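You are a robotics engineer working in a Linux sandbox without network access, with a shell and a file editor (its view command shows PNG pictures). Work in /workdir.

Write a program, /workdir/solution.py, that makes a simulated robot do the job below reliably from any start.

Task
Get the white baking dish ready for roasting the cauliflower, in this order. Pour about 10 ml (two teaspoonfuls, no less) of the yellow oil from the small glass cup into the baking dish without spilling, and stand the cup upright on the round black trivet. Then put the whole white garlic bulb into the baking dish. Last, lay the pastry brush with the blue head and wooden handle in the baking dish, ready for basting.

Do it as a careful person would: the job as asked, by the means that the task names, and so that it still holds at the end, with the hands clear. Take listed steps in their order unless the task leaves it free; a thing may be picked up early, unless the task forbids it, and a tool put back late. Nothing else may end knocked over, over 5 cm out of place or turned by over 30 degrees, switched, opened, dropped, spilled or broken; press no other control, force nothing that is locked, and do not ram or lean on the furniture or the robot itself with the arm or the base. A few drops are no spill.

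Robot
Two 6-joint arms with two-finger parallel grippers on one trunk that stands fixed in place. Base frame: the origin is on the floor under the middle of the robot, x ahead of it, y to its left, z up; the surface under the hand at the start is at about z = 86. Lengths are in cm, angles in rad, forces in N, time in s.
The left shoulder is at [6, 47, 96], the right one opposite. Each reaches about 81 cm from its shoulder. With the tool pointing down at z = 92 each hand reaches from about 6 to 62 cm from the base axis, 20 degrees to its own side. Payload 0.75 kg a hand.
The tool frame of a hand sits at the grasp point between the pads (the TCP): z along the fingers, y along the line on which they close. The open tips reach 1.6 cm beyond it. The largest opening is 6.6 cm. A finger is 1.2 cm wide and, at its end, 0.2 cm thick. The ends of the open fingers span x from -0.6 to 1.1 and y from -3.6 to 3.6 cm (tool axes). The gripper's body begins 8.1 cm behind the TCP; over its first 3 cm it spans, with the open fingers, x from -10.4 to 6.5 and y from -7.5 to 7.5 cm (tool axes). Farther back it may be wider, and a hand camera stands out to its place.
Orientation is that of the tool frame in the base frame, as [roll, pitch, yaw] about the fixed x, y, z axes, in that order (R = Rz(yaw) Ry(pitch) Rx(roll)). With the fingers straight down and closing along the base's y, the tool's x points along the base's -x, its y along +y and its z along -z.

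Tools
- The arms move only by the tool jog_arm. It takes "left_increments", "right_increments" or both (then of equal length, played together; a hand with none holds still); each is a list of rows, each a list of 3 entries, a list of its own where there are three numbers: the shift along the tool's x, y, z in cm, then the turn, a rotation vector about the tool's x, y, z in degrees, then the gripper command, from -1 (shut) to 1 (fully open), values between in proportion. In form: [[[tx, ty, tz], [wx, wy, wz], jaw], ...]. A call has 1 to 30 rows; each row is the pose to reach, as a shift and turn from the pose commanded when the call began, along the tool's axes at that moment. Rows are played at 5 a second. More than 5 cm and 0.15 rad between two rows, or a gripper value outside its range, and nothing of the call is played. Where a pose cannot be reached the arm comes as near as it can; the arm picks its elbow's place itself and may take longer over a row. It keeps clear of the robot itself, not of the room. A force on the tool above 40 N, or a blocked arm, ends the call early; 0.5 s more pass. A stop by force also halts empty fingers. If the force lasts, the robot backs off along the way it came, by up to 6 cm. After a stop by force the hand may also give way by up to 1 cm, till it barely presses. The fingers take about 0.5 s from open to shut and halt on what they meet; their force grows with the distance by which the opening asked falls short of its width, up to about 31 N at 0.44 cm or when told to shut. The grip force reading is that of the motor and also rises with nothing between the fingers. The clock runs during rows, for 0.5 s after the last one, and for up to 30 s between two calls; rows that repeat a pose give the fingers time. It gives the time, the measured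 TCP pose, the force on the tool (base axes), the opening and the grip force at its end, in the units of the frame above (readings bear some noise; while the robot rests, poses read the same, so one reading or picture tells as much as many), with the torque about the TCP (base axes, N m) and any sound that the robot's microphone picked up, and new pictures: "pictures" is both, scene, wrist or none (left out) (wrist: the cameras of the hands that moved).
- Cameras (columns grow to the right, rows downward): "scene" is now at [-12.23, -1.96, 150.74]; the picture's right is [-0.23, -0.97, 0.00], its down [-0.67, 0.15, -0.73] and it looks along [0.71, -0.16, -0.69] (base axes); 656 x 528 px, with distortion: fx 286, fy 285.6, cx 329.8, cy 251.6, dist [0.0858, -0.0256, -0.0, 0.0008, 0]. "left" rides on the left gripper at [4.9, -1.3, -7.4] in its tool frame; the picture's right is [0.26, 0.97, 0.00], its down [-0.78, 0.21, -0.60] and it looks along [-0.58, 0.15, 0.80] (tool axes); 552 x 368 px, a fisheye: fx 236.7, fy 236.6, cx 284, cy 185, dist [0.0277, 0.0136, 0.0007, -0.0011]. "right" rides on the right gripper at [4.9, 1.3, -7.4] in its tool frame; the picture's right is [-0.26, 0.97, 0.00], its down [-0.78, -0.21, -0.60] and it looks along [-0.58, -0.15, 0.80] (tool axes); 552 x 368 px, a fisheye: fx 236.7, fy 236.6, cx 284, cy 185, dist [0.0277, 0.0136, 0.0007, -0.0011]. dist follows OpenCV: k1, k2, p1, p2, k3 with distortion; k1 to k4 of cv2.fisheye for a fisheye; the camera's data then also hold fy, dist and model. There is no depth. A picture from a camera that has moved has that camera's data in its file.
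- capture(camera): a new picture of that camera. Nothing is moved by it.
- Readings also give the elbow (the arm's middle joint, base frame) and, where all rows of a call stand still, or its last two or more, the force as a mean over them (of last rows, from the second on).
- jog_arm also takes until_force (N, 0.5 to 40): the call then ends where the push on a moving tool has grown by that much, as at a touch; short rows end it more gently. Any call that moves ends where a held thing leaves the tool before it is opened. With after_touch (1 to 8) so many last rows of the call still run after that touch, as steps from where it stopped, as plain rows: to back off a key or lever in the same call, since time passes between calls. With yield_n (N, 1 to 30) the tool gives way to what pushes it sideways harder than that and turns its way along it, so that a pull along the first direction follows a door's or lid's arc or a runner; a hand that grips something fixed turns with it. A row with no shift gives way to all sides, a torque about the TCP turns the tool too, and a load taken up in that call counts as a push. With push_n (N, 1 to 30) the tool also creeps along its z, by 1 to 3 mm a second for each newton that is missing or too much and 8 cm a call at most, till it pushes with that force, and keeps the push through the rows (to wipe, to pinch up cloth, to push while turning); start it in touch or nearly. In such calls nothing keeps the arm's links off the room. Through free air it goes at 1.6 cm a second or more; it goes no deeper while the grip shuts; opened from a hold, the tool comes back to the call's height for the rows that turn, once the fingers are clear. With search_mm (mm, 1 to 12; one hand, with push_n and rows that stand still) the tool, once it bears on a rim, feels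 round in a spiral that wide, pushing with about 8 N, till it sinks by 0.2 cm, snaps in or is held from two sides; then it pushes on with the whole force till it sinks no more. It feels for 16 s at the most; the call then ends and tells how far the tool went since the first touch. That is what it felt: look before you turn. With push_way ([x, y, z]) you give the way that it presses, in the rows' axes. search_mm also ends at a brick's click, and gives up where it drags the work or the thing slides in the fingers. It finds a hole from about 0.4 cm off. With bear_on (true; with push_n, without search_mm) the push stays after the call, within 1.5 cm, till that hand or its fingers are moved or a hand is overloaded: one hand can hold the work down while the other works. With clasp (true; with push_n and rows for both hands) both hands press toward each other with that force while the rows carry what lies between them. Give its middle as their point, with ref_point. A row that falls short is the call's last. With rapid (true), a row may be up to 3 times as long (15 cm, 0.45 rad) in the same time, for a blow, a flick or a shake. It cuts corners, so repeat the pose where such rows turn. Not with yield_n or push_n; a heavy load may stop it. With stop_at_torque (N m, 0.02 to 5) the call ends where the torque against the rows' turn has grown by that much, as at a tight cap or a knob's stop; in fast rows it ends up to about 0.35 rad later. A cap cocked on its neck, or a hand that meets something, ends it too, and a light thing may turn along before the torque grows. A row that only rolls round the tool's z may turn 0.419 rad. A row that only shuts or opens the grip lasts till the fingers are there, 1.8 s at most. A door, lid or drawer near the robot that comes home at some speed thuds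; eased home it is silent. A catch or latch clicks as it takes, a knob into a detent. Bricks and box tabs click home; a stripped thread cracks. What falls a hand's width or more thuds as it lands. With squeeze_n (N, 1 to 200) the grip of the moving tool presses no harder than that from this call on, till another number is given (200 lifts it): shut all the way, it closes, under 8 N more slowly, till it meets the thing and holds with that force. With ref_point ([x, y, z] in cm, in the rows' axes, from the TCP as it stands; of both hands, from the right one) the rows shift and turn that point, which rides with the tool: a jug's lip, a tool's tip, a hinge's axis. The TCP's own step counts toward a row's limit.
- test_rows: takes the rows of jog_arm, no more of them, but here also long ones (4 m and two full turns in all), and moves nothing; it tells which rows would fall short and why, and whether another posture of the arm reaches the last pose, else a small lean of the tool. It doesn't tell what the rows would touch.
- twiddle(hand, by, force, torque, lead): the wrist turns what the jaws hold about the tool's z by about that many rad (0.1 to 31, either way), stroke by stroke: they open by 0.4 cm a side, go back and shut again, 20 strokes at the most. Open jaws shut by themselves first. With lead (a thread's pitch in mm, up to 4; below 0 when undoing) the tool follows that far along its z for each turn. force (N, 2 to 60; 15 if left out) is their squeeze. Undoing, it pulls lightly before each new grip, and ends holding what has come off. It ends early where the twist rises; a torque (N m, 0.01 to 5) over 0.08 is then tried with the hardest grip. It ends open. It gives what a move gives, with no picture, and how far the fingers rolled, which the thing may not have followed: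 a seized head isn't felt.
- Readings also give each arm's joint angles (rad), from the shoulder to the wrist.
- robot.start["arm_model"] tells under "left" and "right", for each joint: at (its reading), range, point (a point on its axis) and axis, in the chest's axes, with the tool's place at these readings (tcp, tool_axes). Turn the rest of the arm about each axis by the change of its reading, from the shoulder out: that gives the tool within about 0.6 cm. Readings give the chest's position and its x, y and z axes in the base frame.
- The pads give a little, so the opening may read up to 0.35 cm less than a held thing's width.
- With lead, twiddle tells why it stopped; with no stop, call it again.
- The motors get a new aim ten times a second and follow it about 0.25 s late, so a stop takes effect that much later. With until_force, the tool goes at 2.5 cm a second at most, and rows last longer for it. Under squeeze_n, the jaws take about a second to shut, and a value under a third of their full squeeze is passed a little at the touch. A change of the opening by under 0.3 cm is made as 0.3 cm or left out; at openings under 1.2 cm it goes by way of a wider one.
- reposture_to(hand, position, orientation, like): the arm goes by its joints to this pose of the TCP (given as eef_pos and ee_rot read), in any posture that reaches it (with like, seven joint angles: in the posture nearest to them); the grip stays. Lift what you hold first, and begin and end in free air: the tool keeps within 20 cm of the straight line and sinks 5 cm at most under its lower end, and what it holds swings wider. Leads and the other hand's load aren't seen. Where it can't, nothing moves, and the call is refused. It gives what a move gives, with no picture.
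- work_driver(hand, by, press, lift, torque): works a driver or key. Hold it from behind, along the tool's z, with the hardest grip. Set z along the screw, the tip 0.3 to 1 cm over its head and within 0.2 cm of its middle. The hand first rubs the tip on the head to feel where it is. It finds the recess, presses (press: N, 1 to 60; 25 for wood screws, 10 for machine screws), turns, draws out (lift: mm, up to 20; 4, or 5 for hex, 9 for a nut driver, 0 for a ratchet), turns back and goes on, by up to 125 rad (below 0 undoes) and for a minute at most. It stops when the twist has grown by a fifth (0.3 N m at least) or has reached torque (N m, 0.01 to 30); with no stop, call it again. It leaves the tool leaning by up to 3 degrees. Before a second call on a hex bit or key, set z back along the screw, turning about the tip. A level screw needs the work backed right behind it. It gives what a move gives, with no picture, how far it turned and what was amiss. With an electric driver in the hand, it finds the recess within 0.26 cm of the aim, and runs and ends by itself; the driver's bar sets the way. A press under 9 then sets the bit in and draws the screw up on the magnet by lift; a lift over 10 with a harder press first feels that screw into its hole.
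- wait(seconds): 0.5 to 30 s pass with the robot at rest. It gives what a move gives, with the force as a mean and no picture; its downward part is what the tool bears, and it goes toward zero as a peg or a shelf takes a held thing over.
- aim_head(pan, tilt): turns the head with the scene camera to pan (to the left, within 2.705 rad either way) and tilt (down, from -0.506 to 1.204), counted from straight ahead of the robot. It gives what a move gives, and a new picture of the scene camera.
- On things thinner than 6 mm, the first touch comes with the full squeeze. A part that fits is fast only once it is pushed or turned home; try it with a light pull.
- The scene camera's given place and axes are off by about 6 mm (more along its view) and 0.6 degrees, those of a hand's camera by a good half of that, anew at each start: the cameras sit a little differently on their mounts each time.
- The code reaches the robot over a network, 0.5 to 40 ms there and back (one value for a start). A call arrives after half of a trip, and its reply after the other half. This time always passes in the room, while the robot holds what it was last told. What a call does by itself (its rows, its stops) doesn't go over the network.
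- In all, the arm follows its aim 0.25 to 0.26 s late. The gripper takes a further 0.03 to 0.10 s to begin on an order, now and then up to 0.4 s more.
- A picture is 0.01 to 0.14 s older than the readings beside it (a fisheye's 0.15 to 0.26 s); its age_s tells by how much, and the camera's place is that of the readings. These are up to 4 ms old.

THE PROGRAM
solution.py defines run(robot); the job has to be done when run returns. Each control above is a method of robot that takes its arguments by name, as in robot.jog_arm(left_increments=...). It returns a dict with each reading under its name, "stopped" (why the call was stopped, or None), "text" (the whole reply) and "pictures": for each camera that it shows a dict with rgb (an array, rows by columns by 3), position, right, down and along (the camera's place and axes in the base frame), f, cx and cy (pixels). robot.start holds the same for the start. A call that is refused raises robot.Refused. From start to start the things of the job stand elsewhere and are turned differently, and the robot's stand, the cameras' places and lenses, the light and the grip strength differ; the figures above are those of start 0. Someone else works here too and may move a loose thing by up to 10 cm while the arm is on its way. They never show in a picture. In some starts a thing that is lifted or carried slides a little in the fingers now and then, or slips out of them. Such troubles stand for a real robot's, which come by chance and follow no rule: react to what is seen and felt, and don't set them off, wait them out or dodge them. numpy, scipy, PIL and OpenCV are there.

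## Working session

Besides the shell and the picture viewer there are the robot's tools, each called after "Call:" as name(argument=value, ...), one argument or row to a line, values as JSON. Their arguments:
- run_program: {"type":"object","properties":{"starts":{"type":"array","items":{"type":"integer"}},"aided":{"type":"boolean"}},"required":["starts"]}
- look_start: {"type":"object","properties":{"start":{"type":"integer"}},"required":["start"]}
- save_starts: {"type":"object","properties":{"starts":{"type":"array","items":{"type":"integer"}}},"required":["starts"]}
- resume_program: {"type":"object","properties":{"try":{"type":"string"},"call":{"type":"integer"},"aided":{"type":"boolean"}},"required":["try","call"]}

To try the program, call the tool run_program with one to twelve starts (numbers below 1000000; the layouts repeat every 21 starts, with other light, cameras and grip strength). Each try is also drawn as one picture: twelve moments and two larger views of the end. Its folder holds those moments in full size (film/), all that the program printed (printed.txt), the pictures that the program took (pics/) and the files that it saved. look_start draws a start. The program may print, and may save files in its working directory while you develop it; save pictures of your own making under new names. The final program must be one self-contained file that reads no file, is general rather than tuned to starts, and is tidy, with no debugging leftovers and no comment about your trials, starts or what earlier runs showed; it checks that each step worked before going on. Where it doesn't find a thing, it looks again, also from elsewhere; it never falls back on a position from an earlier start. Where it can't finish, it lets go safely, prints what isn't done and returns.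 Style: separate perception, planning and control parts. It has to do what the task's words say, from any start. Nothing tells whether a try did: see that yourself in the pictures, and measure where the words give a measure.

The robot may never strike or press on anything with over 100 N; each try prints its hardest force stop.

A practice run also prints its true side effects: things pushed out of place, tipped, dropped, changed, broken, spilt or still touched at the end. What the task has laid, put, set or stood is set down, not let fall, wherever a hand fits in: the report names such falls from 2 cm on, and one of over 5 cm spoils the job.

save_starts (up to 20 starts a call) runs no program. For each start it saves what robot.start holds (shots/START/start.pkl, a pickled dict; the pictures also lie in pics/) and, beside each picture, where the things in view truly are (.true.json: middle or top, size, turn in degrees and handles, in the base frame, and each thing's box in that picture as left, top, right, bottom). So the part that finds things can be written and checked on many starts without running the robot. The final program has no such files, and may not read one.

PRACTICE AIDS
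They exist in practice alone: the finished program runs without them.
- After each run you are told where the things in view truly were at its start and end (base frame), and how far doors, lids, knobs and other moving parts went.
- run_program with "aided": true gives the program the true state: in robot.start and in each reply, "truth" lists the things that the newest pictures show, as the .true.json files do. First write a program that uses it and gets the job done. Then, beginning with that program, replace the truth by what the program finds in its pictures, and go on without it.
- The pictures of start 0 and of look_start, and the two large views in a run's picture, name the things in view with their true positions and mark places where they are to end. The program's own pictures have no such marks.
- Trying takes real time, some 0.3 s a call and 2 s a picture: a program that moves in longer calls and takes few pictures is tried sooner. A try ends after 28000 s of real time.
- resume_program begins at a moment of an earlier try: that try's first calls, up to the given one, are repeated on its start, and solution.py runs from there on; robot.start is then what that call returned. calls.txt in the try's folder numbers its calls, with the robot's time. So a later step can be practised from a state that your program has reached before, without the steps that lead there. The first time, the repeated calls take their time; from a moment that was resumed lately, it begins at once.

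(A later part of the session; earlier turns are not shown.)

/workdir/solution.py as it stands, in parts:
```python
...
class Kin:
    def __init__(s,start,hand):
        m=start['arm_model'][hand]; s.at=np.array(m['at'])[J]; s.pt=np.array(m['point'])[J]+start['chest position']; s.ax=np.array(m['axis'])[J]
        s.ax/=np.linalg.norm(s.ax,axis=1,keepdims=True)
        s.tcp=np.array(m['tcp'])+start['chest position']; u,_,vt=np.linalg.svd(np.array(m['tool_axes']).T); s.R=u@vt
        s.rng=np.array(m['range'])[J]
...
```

View /workdir/dev/v.png

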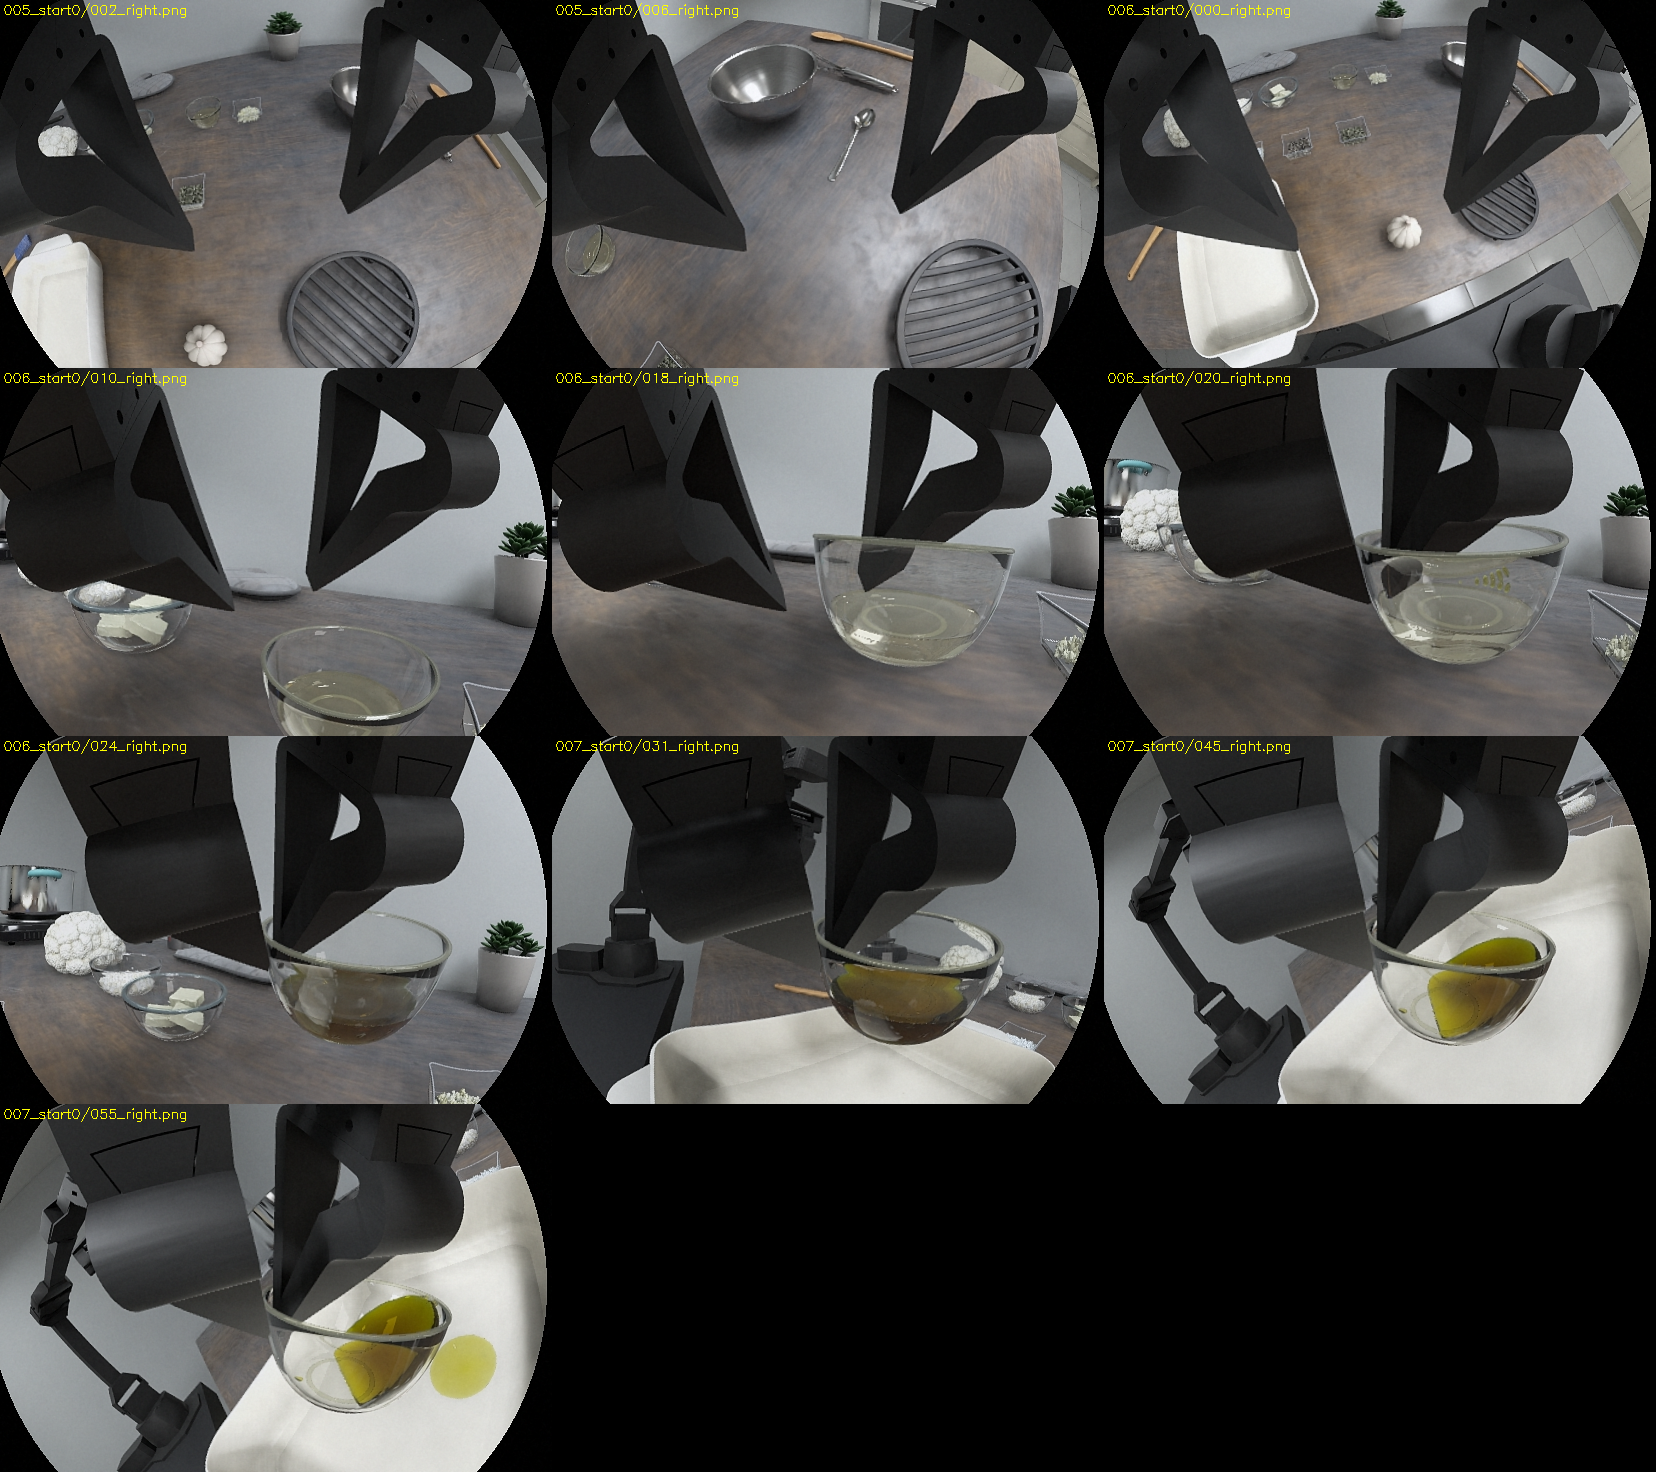

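```bash
mkdir -p /workdir/dev/src && cd /workdir/dev/src && cat > a_geometry.py <<'E'
"""Pour oil into the baking dish, stand the cup on the trivet, add the garlic and the brush.

Parts, from top to bottom: geometry, perception, planning, control, the job.
Lengths are in cm, in the robot's base frame. Angles are in degrees, joint angles in rad.
"""
import math
from dataclasses import dataclass

import cv2
import numpy as np
from scipy.optimize import least_squares
from scipy.spatial.transform import Rotation

TABLE_Z = 86.0

CUP_HEIGHT = 4.4
CUP_RADIUS = 4.0
CUP_RIM_RADIUS = 3.87
CUP_WALL_SLANT = 15.0
CUP_PROFILE = np.array([[0.0, 2.0], [0.5, 2.55], [1.0, 2.95], [2.0, 3.45], [3.0, 3.75], [4.4, 4.0]])  # height, radius
DISH_HEIGHT = 5.5
DISH_FLOOR_Z = TABLE_Z + 0.6
TRIVET_RADIUS = 9.0
TRIVET_TOP_Z = TABLE_Z + 1.8
GARLIC_RADIUS = 2.8
BRUSH_LENGTH = 20.6


class Trouble(Exception):
    """A step cannot be finished."""


# ======================================================================================
# Geometry
# ======================================================================================

UP = np.array([0.0, 0.0, 1.0])
FINGERS_DOWN = np.diag([-1.0, 1.0, -1.0])
JOINTS = [0, 1, 3, 4, 5, 6]


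def rotation(vector):
    return Rotation.from_rotvec(vector).as_matrix()


def rotation_vector(matrix):
    return Rotation.from_matrix(matrix).as_rotvec()


def turn(axis, degrees):
    axis = np.eye(3)["xyz".index(axis)] if isinstance(axis, str) else axis
    return rotation(axis * math.radians(degrees))


def heading(degrees):
    return np.array([math.cos(math.radians(degrees)), math.sin(math.radians(degrees)), 0.0])


def bearing(vector):
    return math.degrees(math.atan2(vector[1], vector[0]))


def wrapped(degrees, period=360.0):
    return (degrees + period / 2) % period - period / 2


def at_height(xy, z):
    xy = np.asarray(xy, float)[..., :2]
    return np.concatenate([xy, np.full(xy.shape[:-1] + (1,), float(z))], -1)


def apart(a, b):
    """Horizontal distance."""
    return float(np.hypot(a[0] - b[0], a[1] - b[1]))


def circle(radius, count):
    angles = np.linspace(0, 2 * np.pi, count, endpoint=False)
    return radius * np.stack([np.cos(angles), np.sin(angles), 0 * angles], -1)


def orthonormal(matrix):
    u, _, vt = np.linalg.svd(np.asarray(matrix, float))
    return u @ vt


@dataclass
class Pose:
    position: np.ndarray
    axes: np.ndarray

    def __matmul__(self, other):
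        return Pose(self.position + self.axes @ other.position, self.axes @ other.axes)

    def inverse(self):
        return Pose(-self.axes.T @ self.position, self.axes.T)

    def place(self, points):
        return np.asarray(points, float) @ self.axes.T + self.position

    def shifted(self, shift):
        return Pose(self.position + shift, self.axes)

    def nudged(self, change):
        """Shifted by change[:3] and turned by change[3:] (rad), along its own axes."""
        return self @ Pose(np.asarray(change[:3]), rotation(change[3:]))

    def toward(self, other, share):
        swing = rotation_vector(other.axes @ self.axes.T)
        return Pose(self.position + share * (other.position - self.position), rotation(share * swing) @ self.axes)

    def gap(self, other):
        """Distance (cm) and angle (rad) to another pose."""
        return (np.linalg.norm(other.position - self.position),
                np.linalg.norm(rotation_vector(other.axes @ self.axes.T)))


class Kinematics:
    """The six joints of one arm, from the model that the robot reports."""

    def __init__(self, start, hand):
        model, chest = start["arm_model"][hand], np.array(start["chest position"])
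        self.rest = np.array(model["at"])[JOINTS]
        self.limits = np.array(model["range"])[JOINTS]
        self.points = np.array(model["point"])[JOINTS] + chest
        axes = np.array(model["axis"])[JOINTS]
        self.axes = axes / np.linalg.norm(axes, axis=1, keepdims=True)
        self.tool = Pose(np.array(model["tcp"]) + chest, orthonormal(np.array(model["tool_axes"]).T))
        self.shoulder = self.points[1]

    def chain(self, joints):
        """The tool's pose, and a point and the axis of each joint."""
        frame, points, axes = Pose(np.zeros(3), np.eye(3)), [], []
        for point, axis, swing in zip(self.points, self.axes, rotation(self.axes * (joints - self.rest)[:, None])):
            points.append(frame.place(point))
            axes.append(frame.axes @ axis)
            frame = frame @ Pose(point - swing @ point, swing)
        return frame @ self.tool, np.array(points), np.array(axes)

    def forward(self, joints):
        return self.chain(joints)[0]

    def inverse(self, pose, seed):
        """The joint angles near the seed that reach the pose, or None."""
        joints = np.array(seed, float)
        for _ in range(50):
            tool, points, axes = self.chain(joints)
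            error = np.r_[pose.position - tool.position, 20 * rotation_vector(pose.axes @ tool.axes.T)]
            if np.abs(error).max() < 0.005:
                inside = (joints > self.limits[:, 0] + 0.06) & (joints < self.limits[:, 1] - 0.06)
                return joints if inside.all() else None
            jacobian = np.r_[np.cross(axes, tool.position - points).T, 20 * axes.T]
            step = np.linalg.solve(jacobian.T @ jacobian + 0.05 * np.eye(6), jacobian.T @ error)
            joints += step * min(1.0, 0.3 / np.abs(step).max())
        return None

    def posture(self, pose):
        """The joint angles for a pose with the elbow up and the wrist bent down, or None."""
        wrist = pose.position - 20 * pose.axes[:, 2]
        seed = np.array([math.radians(bearing(wrist - self.shoulder)), 0.2, 1.5, 0.0, 1.0, 0.0])
        seed[5] = rotation_vector(self.forward(seed).axes.T @ pose.axes)[2]
        return self.inverse(pose, seed)

E
cat > b_camera.py <<'E'

# ======================================================================================
# Perception: cameras and their calibration
# ======================================================================================

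class Camera:
    """One picture with its lens and its place."""

    def __init__(self, picture):
        self.rgb = np.asarray(picture["rgb"])[..., :3].astype(np.float32)
        self.reported = Pose(np.array(picture["position"], float),
                             orthonormal(np.array([picture["right"], picture["down"], picture["along"]]).T))
        self.pose = self.reported
        self.focal = np.array([picture["f"], picture.get("fy", picture["f"])])
        self.centre = np.array([picture["cx"], picture["cy"]])
        self.dist = np.array(picture.get("dist", np.zeros(5)), float)
        self.fisheye = picture.get("model") == "fisheye"

    def project(self, points):
        """Pixels of base-frame points; those that the lens cannot see land outside the picture."""
        x, y, z = np.moveaxis((np.asarray(points, float) - self.pose.position) @ self.pose.axes, -1, 0)
        k, radius = self.dist, np.hypot(x, y) + 1e-9
        angle = np.arctan2(radius, z)
        if self.fisheye:
            a2 = angle ** 2
            scale = angle * (1 + a2 * (k[0] + a2 * (k[1] + a2 * (k[2] + a2 * k[3])))) / radius
            u, v = x * scale, y * scale
        else:
            a, b = x / np.maximum(z, 1e-3), y / np.maximum(z, 1e-3)
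            r2 = a * a + b * b
            gain = 1 + r2 * (k[0] + r2 * (k[1] + r2 * k[4]))
            u = a * gain + 2 * k[2] * a * b + k[3] * (r2 + 2 * a * a)
            v = b * gain + k[2] * (r2 + 2 * b * b) + 2 * k[3] * a * b
        return np.where((angle < 1.08)[..., None], np.stack([u, v], -1) * self.focal + self.centre, -99.0)

    def sample(self, image, points, outside=0.0):
        """The values of an image of this camera where it sees the points (an array of rows by columns by 3)."""
        pixels = self.project(points).astype(np.float32)
        return cv2.remap(image, pixels[..., 0], pixels[..., 1], cv2.INTER_LINEAR,
                         borderMode=cv2.BORDER_CONSTANT, borderValue=(outside,) * 4)


class Grid:
    """A top view of a part of the table: rows run toward the robot, columns to its right."""

    def __init__(self, x_range, y_range, cell):
        self.corner, self.cell = np.array([x_range[1], y_range[1]], float), cell
        rows, columns = np.meshgrid(np.arange(round((x_range[1] - x_range[0]) / cell) + 1),
                                    np.arange(round((y_range[1] - y_range[0]) / cell) + 1), indexing="ij")
        self.xy = self.to_table(np.stack([rows, columns], -1))

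    @classmethod
    def around(cls, centre, half, cell):
        return cls((centre[0] - half, centre[0] + half), (centre[1] - half, centre[1] + half), cell)

    def to_table(self, cells):
        return self.corner - np.asarray(cells, float) * self.cell

    def points(self, z):
        return at_height(self.xy, z)


def blurred(image, sigma):
    return cv2.GaussianBlur(image, (0, 0), sigma)


def eroded(mask, size):
    return cv2.erode(mask.astype(np.uint8), np.ones((size, size), np.uint8))


def grain_map(camera, grid):
    """The wood grain seen from above, and where the camera sees it well."""
    grey = blurred(camera.rgb.mean(2), 1.5)
    points = grid.points(TABLE_Z)
    seen = camera.sample(grey, points)
    sight = points - camera.pose.position
    distance = np.linalg.norm(sight, axis=-1)
    steepness = -sight[..., 2] / distance
    sharp = (distance / camera.focal[0] / np.sqrt(steepness) < (0.26 if camera.fisheye else 0.5)) & (steepness > 0.33)
    wood = np.percentile(seen[sharp & (seen > 0)], 60)
    bare = eroded((grey > 0.55 * wood) & (grey < 1.7 * wood), 7).astype(np.float32)
    valid = ((camera.sample(bare, points) > 0.99) & sharp).astype(np.float32)
    shade = camera.sample(np.log(camera.rgb + 8).mean(2), points) * valid
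    fine, coarse = (blurred(shade, sigma) / (blurred(valid, sigma) + 1e-4) for sigma in (1, 5))
    return np.clip((fine - coarse) * valid, -0.08, 0.08), valid


def match_grain(first, second, reach, half=14, spacing=18):
    """Cells of two grain maps that show the same spot, as rows of four numbers."""
    usable = eroded(first[1], 2 * half + 1) & eroded(second[1], half)
    edge, found = half + reach, []
    for i, j in edge + spacing * np.argwhere(usable[edge:-edge:spacing, edge:-edge:spacing]):
        score = cv2.matchTemplate(second[0][i - edge:i + edge + 1, j - edge:j + edge + 1],
                                  first[0][i - half:i + half + 1, j - half:j + half + 1], cv2.TM_CCORR_NORMED)
        _, best, _, (x, y) = cv2.minMaxLoc(score)
        if best > 0.5 and 0 < x < 2 * reach and 0 < y < 2 * reach:
            fine = [0.5 * (a - b) / min(a + b - 2 * best, -1e-6)
                    for a, b in (score[[y - 1, y + 1], x], score[y, [x - 1, x + 1]])]
            found.append([i, j, i + y - reach + fine[0], j + x - reach + fine[1]])
    found = np.array(found)
    if len(found) < 12:
        return None
    warp, agreeing = cv2.findHomography(found[:, :2], found[:, 2:], cv2.RANSAC, 1.5)
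    return found[agreeing[:, 0] > 0] if warp is not None and agreeing.sum() >= 10 else None


class Calibration:
    """How far the joint readings and the cameras' mounts are off.

    The table's grain has to lie at the same place in every picture; that fixes all the numbers.
    """

    SPANS = {"right": slice(0, 12), "left": slice(12, 24), "scene": slice(24, 30)}
    ARM_SPREAD = [0.03, 0.015, 0.015, 0.06, 0.04, 0.06] + [0.35] * 3 + [0.006] * 3
    SPREAD = np.array(2 * ARM_SPREAD + [0.6] * 3 + [0.01] * 3)

    def __init__(self, kinematics):
        self.kinematics = kinematics
        self.values = np.zeros(30)

    def joint_offsets(self, hand):
        return self.values[self.SPANS[hand]][:6]

    def true_pose(self, name, camera, joints, values=None):
        own = (self.values if values is None else values)[self.SPANS[name]]
        if name == "scene":
            return camera.reported.nudged(own)
        arm = self.kinematics[name]
        mount = arm.forward(joints).inverse() @ camera.reported
        return (arm.forward(joints + own[:6]) @ mount).nudged(own[6:])

    def fit(self, views):
        """Fit to views, each (camera name, camera, joint readings). Gives the matches per camera name."""
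        grid = Grid((20, 100), (-80, 65), 0.15)
        for reach, tolerance in ((30, 4.0), (12, 2.0), (5, 1.5)):
            self._place(views)
            owners, rays = self._matches(views, grid, reach)
            fit = least_squares(self._misfit, self.values, x_scale=self.SPREAD, max_nfev=25,
                                args=(views, owners, rays, tolerance))
            self.values = fit.x
        self._place(views)
        good = np.abs(fit.fun[:2 * len(owners)]).reshape(-1, 2).max(1) < 1.0
        names = np.array([name for name, _, _ in views])[owners[good]]
        return {name: int((names == name).sum()) for name in self.SPANS}

    def _place(self, views):
        for name, camera, joints in views:
            camera.pose = self.true_pose(name, camera, joints)

    @staticmethod
    def _matches(views, grid, reach):
        maps = [grain_map(camera, grid) for _, camera, _ in views]
        owners, rays = [np.zeros((0, 2), int)], [np.zeros((0, 2, 3))]
        for i in range(len(views)):
            for j in range(i):
                cells = match_grain(maps[i], maps[j], reach)
                if cells is not None:
                    spots = at_height(grid.to_table(cells.reshape(-1, 2, 2)), TABLE_Z)
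                    owners.append(np.tile([i, j], (len(cells), 1)))
                    rays.append(np.stack([views[view][1].pose.inverse().place(spots[:, side])
                                          for side, view in enumerate((i, j))], 1))
        return np.concatenate(owners), np.concatenate(rays)

    def _misfit(self, values, views, owners, rays, tolerance):
        poses = [self.true_pose(*view, values) for view in views]
        origins = np.array([pose.position for pose in poses])[owners]
        ways = np.einsum("nsij,nsj->nsi", np.array([pose.axes for pose in poses])[owners], rays)
        stretch = (TABLE_Z - origins[..., 2]) / ways[..., 2]
        spots = origins[..., :2] + ways[..., :2] * stretch[..., None]
        error = (spots[:, 0] - spots[:, 1]) / (0.08 * np.sqrt(np.abs(stretch.prod(1))))[:, None]
        softened = np.sign(error) * tolerance * np.sqrt(np.log1p((error / tolerance) ** 2))
        return np.r_[softened.ravel(), 3 * values / self.SPREAD]

E
cat > e_control.py <<'E'

# ======================================================================================
# Control
# ======================================================================================

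OPEN, HALF_OPEN, SHUT = 1.0, 0.0, -1.0


class Link:
    """The robot with its latest readings and its calibration."""

    def __init__(self, robot):
        self.robot, self.readings = robot, dict(robot.start)
        self.kinematics = {hand: Kinematics(robot.start, hand) for hand in ("right", "left")}
        self.calibration = Calibration(self.kinematics)

    def call(self, control, **arguments):
        reply = getattr(self.robot, control)(**arguments)
        self.readings.update(reply)
        return reply

    def joint_readings(self, hand):
        return np.array(self.readings[hand + "_joint angles"], float)[JOINTS]

    def view(self, name):
        """A new picture as (camera name, camera, joint readings)."""
        camera = Camera(self.call("capture", camera=name)["pictures"][name])
        joints = None if name == "scene" else self.joint_readings(name)
        camera.pose = self.calibration.true_pose(name, camera, joints)
        return name, camera, joints

    def look(self, name):
        return self.view(name)[1]


class Arm:
    """Moves one tool to true poses, allowing for the joints' offsets, sag and friction."""

    def __init__(self, link, hand):
        self.link, self.hand, self.kinematics = link, hand, link.kinematics[hand]
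        self.command = link.joint_readings(hand)
        self.sense = np.zeros(6)
        self.learned_lag = np.zeros((3, 6))
        self.jaw = OPEN

    @property
    def joints(self):
        return self.link.joint_readings(self.hand) + self.link.calibration.joint_offsets(self.hand)

    @property
    def pose(self):
        return self.kinematics.forward(self.joints)

    @property
    def opening(self):
        return self.link.readings[self.hand + "_gripper_width"]

    def _usual_lag(self, joints, sense):
        """Where each joint comes to rest, relative to its command, after turning in the given sense."""
        tool, points, _ = self.kinematics.chain(joints)
        outward = heading(math.degrees(joints[0]))
        masses = np.array([points[1] + points[2], points[2] + points[4], points[4] + tool.position]) / 2
        load = np.array([0.8, 0.8, 0.9]) @ ((masses - points[1]) @ outward)
        sag = np.array([0, 0.019 * load - 0.2, -0.1, 0, 0.2, 0])
        friction = np.array([0.2, 0.45 + 0.01 * abs(load), 0.3, 0.3, 0.3, 0.3])
        return np.radians(sag - sense * friction)

    def _commands(self, path):
        here, commands = self.joints, []
        for joints in path:
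            turning = np.abs(joints - here) > 0.002
            self.sense = np.where(turning, np.sign(joints - here), self.sense)
            here = np.where(turning, joints, here)
            lag = self._usual_lag(joints, self.sense) + self.learned_lag[self.sense.astype(int), range(6)]
            commands.append(joints - self.link.calibration.joint_offsets(self.hand) - lag)
        return commands

    def _learn(self, before):
        """Remember the lag of the joints that have just turned."""
        lag = self.link.joint_readings(self.hand) - self.command
        surprise = np.clip(lag - self._usual_lag(self.joints, self.sense), -0.03, 0.03)
        for joint in np.flatnonzero((self.joints - before) * self.sense > -0.002):
            known = self.learned_lag[int(self.sense[joint])]
            known[joint] += 0.6 * (surprise[joint] - known[joint])

    def _send(self, commands, **options):
        """Play joint commands as rows. Gives why the robot stopped early, or None."""
        rows, last = [], self.command
        for command in commands:
            distance, angle = self.kinematics.forward(last).gap(self.kinematics.forward(command))
            count = math.ceil(max(distance / 4.6, angle / 0.135, 1e-6))
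            rows += [last + (command - last) * (k + 1) / count for k in range(count)]
            last = command
        while rows:
            batch, rows = rows[:30], rows[30:]
            origin = self.kinematics.forward(self.command).inverse()
            steps = [origin @ self.kinematics.forward(row) for row in batch]
            increments = [[step.position.tolist(), np.degrees(rotation_vector(step.axes)).tolist(), self.jaw]
                          for step in steps]
            reply = self.link.call("jog_arm", **{self.hand + "_increments": increments}, pictures="none", **options)
            self.command = batch[-1]
            if reply["stopped"]:
                self.command = self.link.joint_readings(self.hand)
                return reply["stopped"]
        return None

    def follow(self, path, hold=1, **options):
        """Go through true joint angles. Gives why the robot stopped early, or None."""
        before, commands = self.joints, self._commands(path)
        stopped = self._send(commands + commands[-1:] * hold, **options)
        if not stopped:
            self._learn(before)
        return stopped

    def swing_to(self, pose):
        """Go to a pose in free air by the joints."""
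        start, goal = self.joints, self.kinematics.posture(pose)
        if goal is None:
            raise Trouble(f"the {self.hand} arm cannot reach {np.round(pose.position)}")
        distance, angle = self.pose.gap(pose)
        count = math.ceil(max(distance / 3.5, angle / 0.12, np.abs(goal - start).max() / 0.12, 1))
        return self.follow([start + (goal - start) * (k + 1) / count for k in range(count)])

    def path_through(self, poses, pace, turn_pace):
        """Joint angles along straight lines through the poses, eased in and out; pace is per row."""
        poses = [self.pose] + list(poses)
        gaps = np.array([a.gap(b) for a, b in zip(poses, poses[1:])])
        marks = np.r_[0, np.cumsum(np.maximum(gaps[:, 0] / pace, gaps[:, 1] / math.radians(turn_pace)) + 1e-6)]
        count = math.ceil(marks[-1]) + 1
        speeds = np.minimum(np.minimum(np.arange(count) + 1, count - np.arange(count)), 3)
        path, joints = [], self.joints
        for mark in np.interp(np.cumsum(speeds) / speeds.sum() * marks[-1], marks, np.arange(len(poses))):
            leg = min(int(mark), len(poses) - 2)
            joints = self.kinematics.inverse(poses[leg].toward(poses[leg + 1], mark - leg), joints)
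            if joints is None:
                raise Trouble(f"the {self.hand} arm cannot reach {np.round(poses[leg + 1].position)}")
            path.append(joints)
        return path

    def move(self, *poses, pace=2.5, turn_pace=6.0, **options):
        """Go straight through the poses. Gives why the robot stopped early, or None."""
        return self.follow(self.path_through(poses, pace, turn_pace), **options)

    def settle(self, pose, tolerance, tries=3):
        """Work off what is left of the way to a pose."""
        for _ in range(tries):
            if self.pose.gap(pose)[0] > tolerance:
                self.move(pose)

    def set_jaw(self, jaw, **options):
        self.jaw = jaw
        self._send([self.command] * 3, **options)

E
cat > ../harness.py <<'E'

# ---- development harness (not part of the final program)
import pickle, time
LOG=open('log.txt','w')
np.set_printoptions(precision=2,suppress=True,linewidth=200)
def say(*a): print(*a,file=LOG,flush=True)
class Recorder:
    def __init__(s,robot):
        s._r=robot; s.start=robot.start; s.Refused=robot.Refused; s.f=open('rec.pkl','wb'); s.n=0; s.tag=''; s.last=robot.start
        s.put('start',{},robot.start)
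    def put(s,name,kw,rep):
        pickle.dump((s.n,name,s.tag,{k:v for k,v in kw.items() if 'increments' not in k},rep),s.f); s.f.flush()
    def __getattr__(s,name):
        def f(**kw):
            rep=getattr(s._r,name)(**kw); s.n+=1; s.last=rep; s.put(name,kw,rep)
            if rep.get('stopped'): say('STOPPED',s.n,rep['stopped'])
            return rep
        return f
def truth(rep,name):
    for t in rep.get('truth',[]):
        if t['name']==name: return t
MOVES=open('moves.pkl','wb')
_follow=Arm.follow
def follow(s,path,*a,**kw):
    b=s.joints; r=_follow(s,path,*a,**kw); g=s.kinematics.forward(path[-1]); p=s.pose; L=s.link.readings; h=s.hand
    say(f"#{s.link.robot.n} t{L['time_s']} {h[0]}",g.position,'err',p.position-g.position,np.degrees(rotation_vector(p.axes@g.axes.T)).round(1),'q',s.joints,'lag',np.degrees(s.link.joint_readings(h)-s.command).round(1),'w',s.opening,L[h+'_grip_force'],'F',L[h+'_contact_force'],r or '')
    pickle.dump((h,b,s.joints,path[-1],s.link.joint_readings(h)-s.command,s.sense,s.jaw),MOVES); MOVES.flush()
    return r
Arm.follow=follow
E
cat > ../x_survey.py <<'E'
def survey_pose(arm,reach,inward,z,lean=0,roll=0,tilt=0):
    side=1 if arm.hand=='right' else -1
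    return Pose(at_height(arm.kinematics.shoulder+reach*heading(side*inward),z), turn('z',side*inward)@turn('x',side*tilt)@turn('y',-lean)@FINGERS_DOWN@turn('z',side*roll))
def run(robot):
    robot=Recorder(robot); link=Link(robot); R,L=Arm(link,'right'),Arm(link,'left')
    link.call('aim_head',pan=-0.1,tilt=0.8)
    R.swing_to(survey_pose(R,28,-20,112)); L.swing_to(survey_pose(L,28,-5,112))
    robot.tag='cal'; views=[link.view('scene')]; T={t['name']:t for t in robot.last['truth']}
    for arm,poses in ((L,[(34,25,109),(40,25,101,0,50),(40,30,101,0,-50),(46,40,104,-15),(46,35,102,25,0,20),(38,30,102,10,0,-20)]),(R,[(35,10,110),(42,15,102,0,50),(42,8,102,0,-50),(46,25,106,-15),(54,28,101,5),(60,22,100,28,0,-20),(57,15,100,25,0,20),(56,12,100,10)])):
        for p in poses:
            arm.swing_to(survey_pose(arm,*p)); views.append(link.view(arm.hand)); T.update({t['name']:t for t in robot.last['truth']})
        if arm is L: L.swing_to(survey_pose(L,28,-5,112))
    t=time.time(); print(link.calibration.fit(views),round(time.time()-t)); v=link.calibration.values
    for o in (0,12): say('cal',np.degrees(v[o:o+6]),v[o+6:o+9],np.degrees(v[o+9:o+12]))
    def snap(tag,*names):
        robot.tag=tag
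        for n in names: link.view(n); T.update({t['name']:t for t in robot.last['truth']})
    C=lambda n: np.array(T[n]['centre'])
    c=C('glass oil cup'); az=bearing(c-R.kinematics.shoulder)
    R.swing_to(Pose(at_height(c-11*heading(az),99),turn('z',az)@turn('y',-35)@FINGERS_DOWN)); snap('cup_near','right')
    c=C('glass oil cup'); n=heading(az+115); t=heading(az+25); a=math.radians(15)
    for psi in range(24,66,2):
        d=-UP*math.cos(a)-n*math.sin(a); m=n*math.cos(a)-UP*math.sin(a); ps=math.radians(psi)
        z=d*math.cos(ps)+t*math.sin(ps); g=Pose(at_height(c,90.4)+n*3.8+d*1.0,np.array([np.cross(m,z),m,z]).T)
        q=R.kinematics.posture(g.shifted(UP*4))
        if q is not None and q[2]>0.6: break
    say('psi',psi); R.jaw=0
    R.move(g.shifted(UP*6.5)); R.move(g.shifted(UP*4.5)); snap('cup_pre','right'); R.move(g.shifted(UP*4)); R.settle(g.shifted(UP*4),0.2)
    R.jaw=1; R.move(g.shifted(UP*10-12*heading(az)))
    c=C('trivet'); az=bearing(c-R.kinematics.shoulder)
    R.swing_to(Pose(at_height(c,100),turn('z',az)@FINGERS_DOWN)); snap('trivet','right','scene')
    c=C('garlic bulb'); az=bearing(c-R.kinematics.shoulder); ax=turn('z',az)@FINGERS_DOWN
    R.swing_to(Pose(at_height(c,101),ax)); snap('garlic_hi','right'); c=C('garlic bulb')
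    R.move(Pose(at_height(c,95),ax)); R.settle(Pose(at_height(c,95),ax),0.15); snap('garlic_lo','right'); R.move(Pose(at_height(c,102),ax))
    c=C('baking dish'); az=bearing(c-R.kinematics.shoulder)
    R.swing_to(Pose(at_height(c-4*heading(az),102),turn('z',az)@FINGERS_DOWN)); snap('dish','right','scene')
    R.swing_to(survey_pose(R,28,-20,112))
    c=C('pastry brush'); az=bearing(c-L.kinematics.shoulder); y=az+wrapped(T['pastry brush']['yaw']-az,180); ax=turn('z',y)@FINGERS_DOWN
    L.swing_to(Pose(at_height(c,101),ax)); snap('brush_hi','left','scene'); c=C('pastry brush')
    L.move(Pose(at_height(c,93),ax)); L.settle(Pose(at_height(c,93),ax),0.15); snap('brush_lo','left'); L.move(Pose(at_height(c,102),ax))
E
cat > ../mk.py <<'E'
import sys,glob
src=''.join(open(f).read() for f in sorted(glob.glob('/workdir/dev/src/*.py')))
if len(sys.argv)>1: src+=open('/workdir/dev/harness.py').read()+''.join(open('/workdir/dev/'+f).read() for f in sys.argv[1:])
open('/workdir/solution.py','w').write(src)
E
cat > ../lib.py <<'E'
import glob,pickle,sys,time,json,os
for _f in sorted(glob.glob('/workdir/dev/src/*.py')): exec(compile(open(_f).read(),_f,'exec'))
np.set_printoptions(precision=2,suppress=True,linewidth=200)
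def records(run,name='rec.pkl'):
    f=open(f'/workdir/runs/{run}/{name}','rb'); out=[]
    while True:
        try: out.append(pickle.load(f))
        except (EOFError,pickle.UnpicklingError): return out
def truth(rep,name):
    for t in rep.get('truth',[]):
        if t['name']==name: return t
def viewof(rep,name):
    return name,Camera(rep['pictures'][name]),None if name=='scene' else np.array(rep[name+'_joint angles'])[JOINTS]
def tile(ims,cols,out='v.png'):
    ims=[np.clip(i if i.ndim==3 else np.dstack([i]*3),0,255).astype(np.uint8) for i in ims]
    h=max(i.shape[0] for i in ims);w=max(i.shape[1] for i in ims)
    ims=[cv2.copyMakeBorder(i,0,h-i.shape[0],0,w-i.shape[1],0) for i in ims]
    while len(ims)%cols: ims.append(np.zeros_like(ims[0]))
    cv2.imwrite(out,np.vstack([np.hstack(ims[i:i+cols]) for i in range(0,len(ims),cols)])[...,::-1])
E
cd ..; cat > t.py <<'E'
from lib import *
for s in (0,2,6):
    log=pickle.load(open(f'../runs/005_start{s}/log.pkl','rb')); st=log[0][1]
    K={h:Kinematics(st,h) for h in ('right','left')}; cal=Calibration(K)
    idx=[2,5,6,7,9,13,14,23,25,26,27,28,31]
    views=[viewof(st,'scene')]+[viewof(log[i][1],log[i][0]) for i in idx]
    t=time.time(); print(cal.fit(views),time.time()-t); v=cal.values
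    for o in (0,12): print(np.degrees(v[o:o+6]),v[o+6:o+9],np.degrees(v[o+9:o+12]))
    print(v[24:27],np.degrees(v[27:]))
E
python t.py; cat cal0.py | head -4
```

```text
{'right': 1416, 'left': 1790, 'scene': 464} 8.132503271102905
[-1.65 -0.06  0.01  5.01  0.18  2.03] [0.08 0.06 0.36] [0.19 0.14 0.11]
[-0.    0.27 -0.53 -0.73  1.49  1.7 ] [-0.05  0.06  0.11] [-0.73 -0.06 -0.03]
[-0.23  0.46 -0.85] [ 0.88 -0.19  0.14]
{'right': 1186, 'left': 1694, 'scene': 528} 7.462188959121704
[-0.08  0.06 -0.17 -0.17 -0.82  2.4 ] [0.26 0.11 0.95] [ 0.13 -0.07 -0.07]
[-0.42 -0.15 -0.22  1.14 -0.85  1.76] [0.02 0.06 0.85] [-0.14  0.15  0.06]
[ 0.03 -0.16 -0.33] [-0.33 -0.47 -0.02]
{'right': 1216, 'left': 2051, 'scene': 817} 7.954277038574219
[-1.76 -0.05 -0.05  3.11  1.72  0.04] [ 0.21 -0.21 -0.95] [-0.02  0.05  0.04]
[ 0.34  0.11 -0.17  0.47 -1.2   4.21] [-0.31  0.43 -0.1 ] [-0.1   0.   -0.02]
[-0.28 -0.03 -0.4 ] [0.4  0.3  0.46]
from kin import *
CAL={0:{'right':([-1.81,-0.03,0.01,5.16,0.27,2.08],[-0.29,0.02,0.14],[-0.32,0.12,0]),'left':([0.02,0.37,-0.71,-0.66,1.46,1.59],[-0.1,-0.06,-0.01],[-0.24,-0.65,0.01])},
2:{'right':([-0.13,0.13,-0.11,-0.38,-0.71,2.43],[-0.66,0.03,0.61],[-0.15,-0.03,-0.02]),'left':([0,0.15,-0.34,1.3,-0.97,1.71],[-0.48,0.17,0.39],[-0.21,-0.09,-0.01])},
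6:{'right':([-1.28,0.06,-0.28,3.25,1.88,0.2],[0.59,0.35,-0.74],[-0.13,0.02,-0.03]),'left':([0.04,-0.1,0.05,0.34,-1.46,4.38],[-0.32,-0.28,-0.33],[-0.07,0,0.04])}}
```

```bash
cd /workdir/dev; python mk.py x_survey.py
```

```text
(no output)
```

Call:
run_program(
  starts=[0,1,3,4,5,7],
  aided=true,
)

```text
start 0: the program crashed; ended at 9 s after 8 calls; force stops 0; side effects: none; picture: runs/013_start0/film.png
truly, at the start (base frame, cm): glass oil cup middle [78.0, -29.3, 88.2], turned 175.0 degrees; baking dish middle [35.4, -1.8, 88.7], turned -171.0 degrees; trivet middle [35.0, -48.8, 86.9], turned 35.0 degrees; garlic bulb middle [34.1, -29.1, 88.6], turned 96.0 degrees; pastry brush middle [46.0, 23.8, 86.6], turned -42.0 degrees; hot plate dial middle [59.4, 50.5, 89.2], turned to -0.0 degrees (shut 0.0, open -240.0); seasoning dish middle [58.2, -26.8, 87.2], turned -91.0 degrees; pepper dish middle [58.8, -14.8, 87.2], turned -90.0 degrees
truly, at the end (base frame, cm): glass oil cup middle [78.0, -29.3, 88.2], turned 175.0 degrees; baking dish middle [35.4, -1.8, 88.7], turned -171.0 degrees; trivet middle [35.0, -48.8, 86.9], turned 35.0 degrees; garlic bulb middle [34.1, -29.1, 88.6], turned 96.0 degrees; pastry brush middle [46.0, 23.8, 86.6], turned -42.0 degrees; hot plate dial middle [59.4, 50.5, 89.2], turned to -0.0 degrees (shut 0.0, open -240.0); teaspoon middle [57.5, -63.0, 86.7], turned -86.0 degrees; steel pot middle [73.5, 53.5, 99.9], turned -90.0 degrees; cauliflower middle [77.6, 15.5, 91.2], turned -90.0 degrees; hot plate middle [73.4, 53.5, 89.7], turned -90.0 degrees; salt dish middle [59.0, -4.0, 87.2], turned -91.0 degrees
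truly, parts that move: hot plate dial turns from 0 (shut) to -240 (open) degrees: -0 at the start, -0 to -0 on the way, -0 at the end
Traceback (most recent call last):
  File "solution.py", line 529, in run
    arm.swing_to(survey_pose(arm,*p)); views.append(link.view(arm.hand)); T.update({t['name']:t for t in robot.last['truth']})
    ~~~~~~~~~~~~^^^^^^^^^^^^^^^^^^^^^
  File "solution.py", line 455, in swing_to
    raise Trouble(f"the {self.hand} arm cannot reach {np.round(pose.position)}")
<run_path>.Trouble: the left arm cannot reach [ 41.  27. 101.]

start 1: the program crashed; ended at 9 s after 8 calls; force stops 0; side effects: none; picture: runs/013_start1/film.png
truly, at the start (base frame, cm): glass oil cup middle [75.5, -28.5, 88.2], turned 64.0 degrees; baking dish middle [38.0, -6.0, 88.7], turned -90.0 degrees; trivet middle [54.5, -41.7, 86.9], turned 79.0 degrees; garlic bulb middle [38.2, -35.6, 88.6], turned -128.0 degrees; pastry brush middle [40.0, 20.0, 86.6], turned -10.0 degrees; hot plate dial middle [59.4, 50.5, 89.2], turned to -0.0 degrees (shut 0.0, open -240.0); steel pot middle [73.5, 53.5, 99.9], turned -90.0 degrees; seasoning dish middle [58.2, -26.8, 87.2], turned -91.0 degrees; pepper dish middle [58.8, -14.8, 87.2], turned -90.0 degrees; hot plate middle [73.4, 53.5, 89.7], turned -90.0 degrees; salt dish middle [59.0, -4.0, 87.2], turned -91.0 degrees
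truly, at the end (base frame, cm): glass oil cup middle [75.5, -28.5, 88.2], turned 64.0 degrees; baking dish middle [38.0, -6.0, 88.7], turned -90.0 degrees; trivet middle [54.5, -41.7, 86.9], turned 79.0 degrees; garlic bulb middle [38.2, -35.6, 88.6], turned -128.0 degrees; pastry brush middle [40.0, 20.0, 86.6], turned -10.0 degrees; hot plate dial middle [59.4, 50.5, 89.2], turned to -0.0 degrees (shut 0.0, open -240.0); teaspoon middle [57.5, -63.0, 86.7], turned -86.0 degrees; steel pot middle [73.5, 53.5, 99.9], turned -90.0 degrees; cauliflower middle [77.6, 15.5, 91.2], turned -90.0 degrees; hot plate middle [73.4, 53.5, 89.7], turned -90.0 degrees; salt dish middle [59.0, -4.0, 87.2], turned -91.0 degrees
truly, parts that move: hot plate dial turns from 0 (shut) to -240 (open) degrees: -0 at the start, -0 to -0 on the way, -0 at the end
Traceback (most recent call last):
  File "solution.py", line 529, in run
    arm.swing_to(survey_pose(arm,*p)); views.append(link.view(arm.hand)); T.update({t['name']:t for t in robot.last['truth']})
    ~~~~~~~~~~~~^^^^^^^^^^^^^^^^^^^^^
  File "solution.py", line 455, in swing_to
    raise Trouble(f"the {self.hand} arm cannot reach {np.round(pose.position)}")
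<run_path>.Trouble: the left arm cannot reach [ 41.  27. 101.]

start 3: the program crashed; ended at 11 s after 8 calls; force stops 0; side effects: none; picture: runs/013_start3/film.png
truly, at the start (base frame, cm): glass oil cup middle [73.1, -24.3, 88.2], turned -148.0 degrees; baking dish middle [37.9, -0.7, 88.7], turned -86.0 degrees; trivet middle [54.7, -42.9, 86.9], turned -177.0 degrees; garlic bulb middle [38.2, -35.4, 88.6], turned 175.0 degrees; pastry brush middle [46.8, 27.6, 86.6], turned -155.0 degrees; seasoning dish middle [58.2, -26.8, 87.2], turned -91.0 degrees; pepper dish middle [58.8, -14.8, 87.2], turned -90.0 degrees; salt dish middle [59.0, -4.0, 87.2], turned -91.0 degrees
truly, at the end (base frame, cm): glass oil cup middle [73.1, -24.3, 88.2], turned -148.0 degrees; baking dish middle [37.9, -0.7, 88.7], turned -86.0 degrees; trivet middle [54.7, -42.9, 86.9], turned -177.0 degrees; garlic bulb middle [38.2, -35.4, 88.6], turned 175.0 degrees; pastry brush middle [46.8, 27.6, 86.6], turned -155.0 degrees; hot plate dial middle [59.4, 50.5, 89.2], turned to -0.0 degrees (shut 0.0, open -240.0); teaspoon middle [57.5, -63.0, 86.7], turned -86.0 degrees; steel pot middle [73.5, 53.5, 99.9], turned -90.0 degrees; cauliflower middle [77.6, 15.5, 91.2], turned -90.0 degrees; hot plate middle [73.4, 53.5, 89.7], turned -90.0 degrees; salt dish middle [59.0, -4.0, 87.2], turned -91.0 degrees
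truly, parts that move: hot plate dial turns from 0 (shut) to -240 (open) degrees: -0 at the start, -0 to -0 on the way, -0 at the end
Traceback (most recent call last):
  File "solution.py", line 529, in run
    arm.swing_to(survey_pose(arm,*p)); views.append(link.view(arm.hand)); T.update({t['name']:t for t in robot.last['truth']})
    ~~~~~~~~~~~~^^^^^^^^^^^^^^^^^^^^^
  File "solution.py", line 455, in swing_to
    raise Trouble(f"the {self.hand} arm cannot reach {np.round(pose.position)}")
<run_path>.Trouble: the left arm cannot reach [ 41.  27. 101.]

start 4: the program crashed; ended at 11 s after 8 calls; force stops 0; side effects: none; picture: runs/013_start4/film.png
truly, at the start (base frame, cm): glass oil cup middle [74.1, -18.3, 88.2], turned 172.0 degrees; baking dish middle [35.5, 10.4, 88.7], turned -174.0 degrees; trivet middle [36.5, -36.1, 86.9], turned 33.0 degrees; garlic bulb middle [35.8, -16.8, 88.6], turned -123.0 degrees; pastry brush middle [47.6, 36.7, 86.6], turned 139.0 degrees; salt dish middle [59.0, 6.0, 87.2], turned -91.0 degrees; teaspoon middle [57.5, -53.0, 86.7], turned -86.0 degrees; pepper dish middle [58.8, -4.8, 87.2], turned -90.0 degrees
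truly, at the end (base frame, cm): glass oil cup middle [74.1, -18.3, 88.2], turned 172.0 degrees; baking dish middle [35.5, 10.4, 88.7], turned -174.0 degrees; trivet middle [36.5, -36.1, 86.9], turned 33.0 degrees; garlic bulb middle [35.8, -16.8, 88.6], turned -123.0 degrees; pastry brush middle [47.6, 36.7, 86.6], turned 139.0 degrees; salt dish middle [59.0, 6.0, 87.2], turned -91.0 degrees; teaspoon middle [57.5, -53.0, 86.7], turned -86.0 degrees; hot plate dial middle [59.4, 60.5, 89.2], turned to -0.0 degrees (shut 0.0, open -240.0); cauliflower middle [77.6, 25.4, 91.2], turned -90.0 degrees; pepper dish middle [58.8, -4.8, 87.2], turned -90.0 degrees; whisk middle [68.0, -66.5, 88.3], turned 2.0 degrees; parmesan bowl middle [79.0, 10.6, 88.2], turned -90.0 degrees
truly, parts that move: hot plate dial turns from 0 (shut) to -240 (open) degrees: -0 at the start, -0 to -0 on the way, -0 at the end
Traceback (most recent call last):
  File "solution.py", line 529, in run
    arm.swing_to(survey_pose(arm,*p)); views.append(link.view(arm.hand)); T.update({t['name']:t for t in robot.last['truth']})
    ~~~~~~~~~~~~^^^^^^^^^^^^^^^^^^^^^
  File "solution.py", line 455, in swing_to
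    raise Trouble(f"the {self.hand} arm cannot reach {np.round(pose.position)}")
<run_path>.Trouble: the left arm cannot reach [ 41.  27. 101.]

start 5: the program crashed; ended at 11 s after 8 calls; force stops 0; side effects: none; picture: runs/013_start5/film.png
truly, at the start (base frame, cm): glass oil cup middle [74.3, -26.7, 88.2], turned -59.0 degrees; baking dish middle [37.1, -2.6, 88.7], turned 113.0 degrees; trivet middle [52.2, -40.7, 86.9], turned 179.0 degrees; garlic bulb middle [38.7, -27.6, 88.6], turned 3.0 degrees; pastry brush middle [43.2, 28.6, 86.6], turned 128.0 degrees; seasoning dish middle [58.2, -26.8, 87.2], turned -91.0 degrees; pepper dish middle [58.8, -14.8, 87.2], turned -90.0 degrees; salt dish middle [59.0, -4.0, 87.2], turned -91.0 degrees
truly, at the end (base frame, cm): glass oil cup middle [74.3, -26.7, 88.2], turned -59.0 degrees; baking dish middle [37.1, -2.6, 88.7], turned 113.0 degrees; trivet middle [52.2, -40.7, 86.9], turned 179.0 degrees; garlic bulb middle [38.7, -27.6, 88.6], turned 3.0 degrees; pastry brush middle [43.2, 28.6, 86.6], turned 128.0 degrees; hot plate dial middle [59.4, 50.5, 89.2], turned to -0.0 degrees (shut 0.0, open -240.0); teaspoon middle [57.5, -63.0, 86.7], turned -86.0 degrees; steel pot middle [73.5, 53.5, 99.9], turned -90.0 degrees; cauliflower middle [77.6, 15.5, 91.2], turned -90.0 degrees; hot plate middle [73.4, 53.5, 89.7], turned -90.0 degrees; salt dish middle [59.0, -4.0, 87.2], turned -91.0 degrees
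truly, parts that move: hot plate dial turns from 0 (shut) to -240 (open) degrees: -0 at the start, -0 to -0 on the way, -0 at the end
Traceback (most recent call last):
  File "solution.py", line 529, in run
    arm.swing_to(survey_pose(arm,*p)); views.append(link.view(arm.hand)); T.update({t['name']:t for t in robot.last['truth']})
    ~~~~~~~~~~~~^^^^^^^^^^^^^^^^^^^^^
  File "solution.py", line 455, in swing_to
    raise Trouble(f"the {self.hand} arm cannot reach {np.round(pose.position)}")
<run_path>.Trouble: the left arm cannot reach [ 41.  27. 101.]

start 7: the program crashed; ended at 8 s after 8 calls; force stops 0; side effects: none; picture: runs/013_start7/film.png
truly, at the start (base frame, cm): glass oil cup middle [69.8, -26.6, 88.2], turned 34.0 degrees; baking dish middle [35.4, -9.8, 88.7], turned 1.0 degrees; trivet middle [34.8, -50.0, 86.9], turned -5.0 degrees; garlic bulb middle [38.6, -29.1, 88.6], turned 160.0 degrees; pastry brush middle [46.4, 23.7, 86.6], turned 20.0 degrees; hot plate dial middle [59.4, 50.5, 89.2], turned to -0.0 degrees (shut 0.0, open -240.0); seasoning dish middle [58.2, -26.9, 87.2], turned -91.0 degrees; steel pot middle [73.5, 53.5, 99.9], turned -90.0 degrees; teaspoon middle [57.5, -63.0, 86.7], turned -86.0 degrees; hot plate middle [73.4, 53.5, 89.7], turned -90.0 degrees; pepper dish middle [58.8, -14.8, 87.2], turned -90.0 degrees
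truly, at the end (base frame, cm): glass oil cup middle [69.8, -26.6, 88.2], turned 34.0 degrees; baking dish middle [35.4, -9.8, 88.7], turned 1.0 degrees; trivet middle [34.8, -50.0, 86.9], turned -5.0 degrees; garlic bulb middle [38.6, -29.1, 88.6], turned 160.0 degrees; pastry brush middle [46.4, 23.7, 86.6], turned 20.0 degrees; hot plate dial middle [59.4, 50.5, 89.2], turned to -0.0 degrees (shut 0.0, open -240.0); teaspoon middle [57.5, -63.0, 86.7], turned -86.0 degrees; steel pot middle [73.5, 53.5, 99.9], turned -90.0 degrees; cauliflower middle [77.6, 15.4, 91.2], turned -90.0 degrees; hot plate middle [73.4, 53.5, 89.7], turned -90.0 degrees; salt dish middle [59.0, -4.0, 87.2], turned -91.0 degrees
truly, parts that move: hot plate dial turns from 0 (shut) to -240 (open) degrees: -0 at the start, -0 to -0 on the way, -0 at the end
Traceback (most recent call last):
  File "solution.py", line 529, in run
    arm.swing_to(survey_pose(arm,*p)); views.append(link.view(arm.hand)); T.update({t['name']:t for t in robot.last['truth']})
    ~~~~~~~~~~~~^^^^^^^^^^^^^^^^^^^^^
  File "solution.py", line 455, in swing_to
    raise Trouble(f"the {self.hand} arm cannot reach {np.round(pose.position)}")
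<run_path>.Trouble: the left arm cannot reach [ 41.  27. 101.]
```

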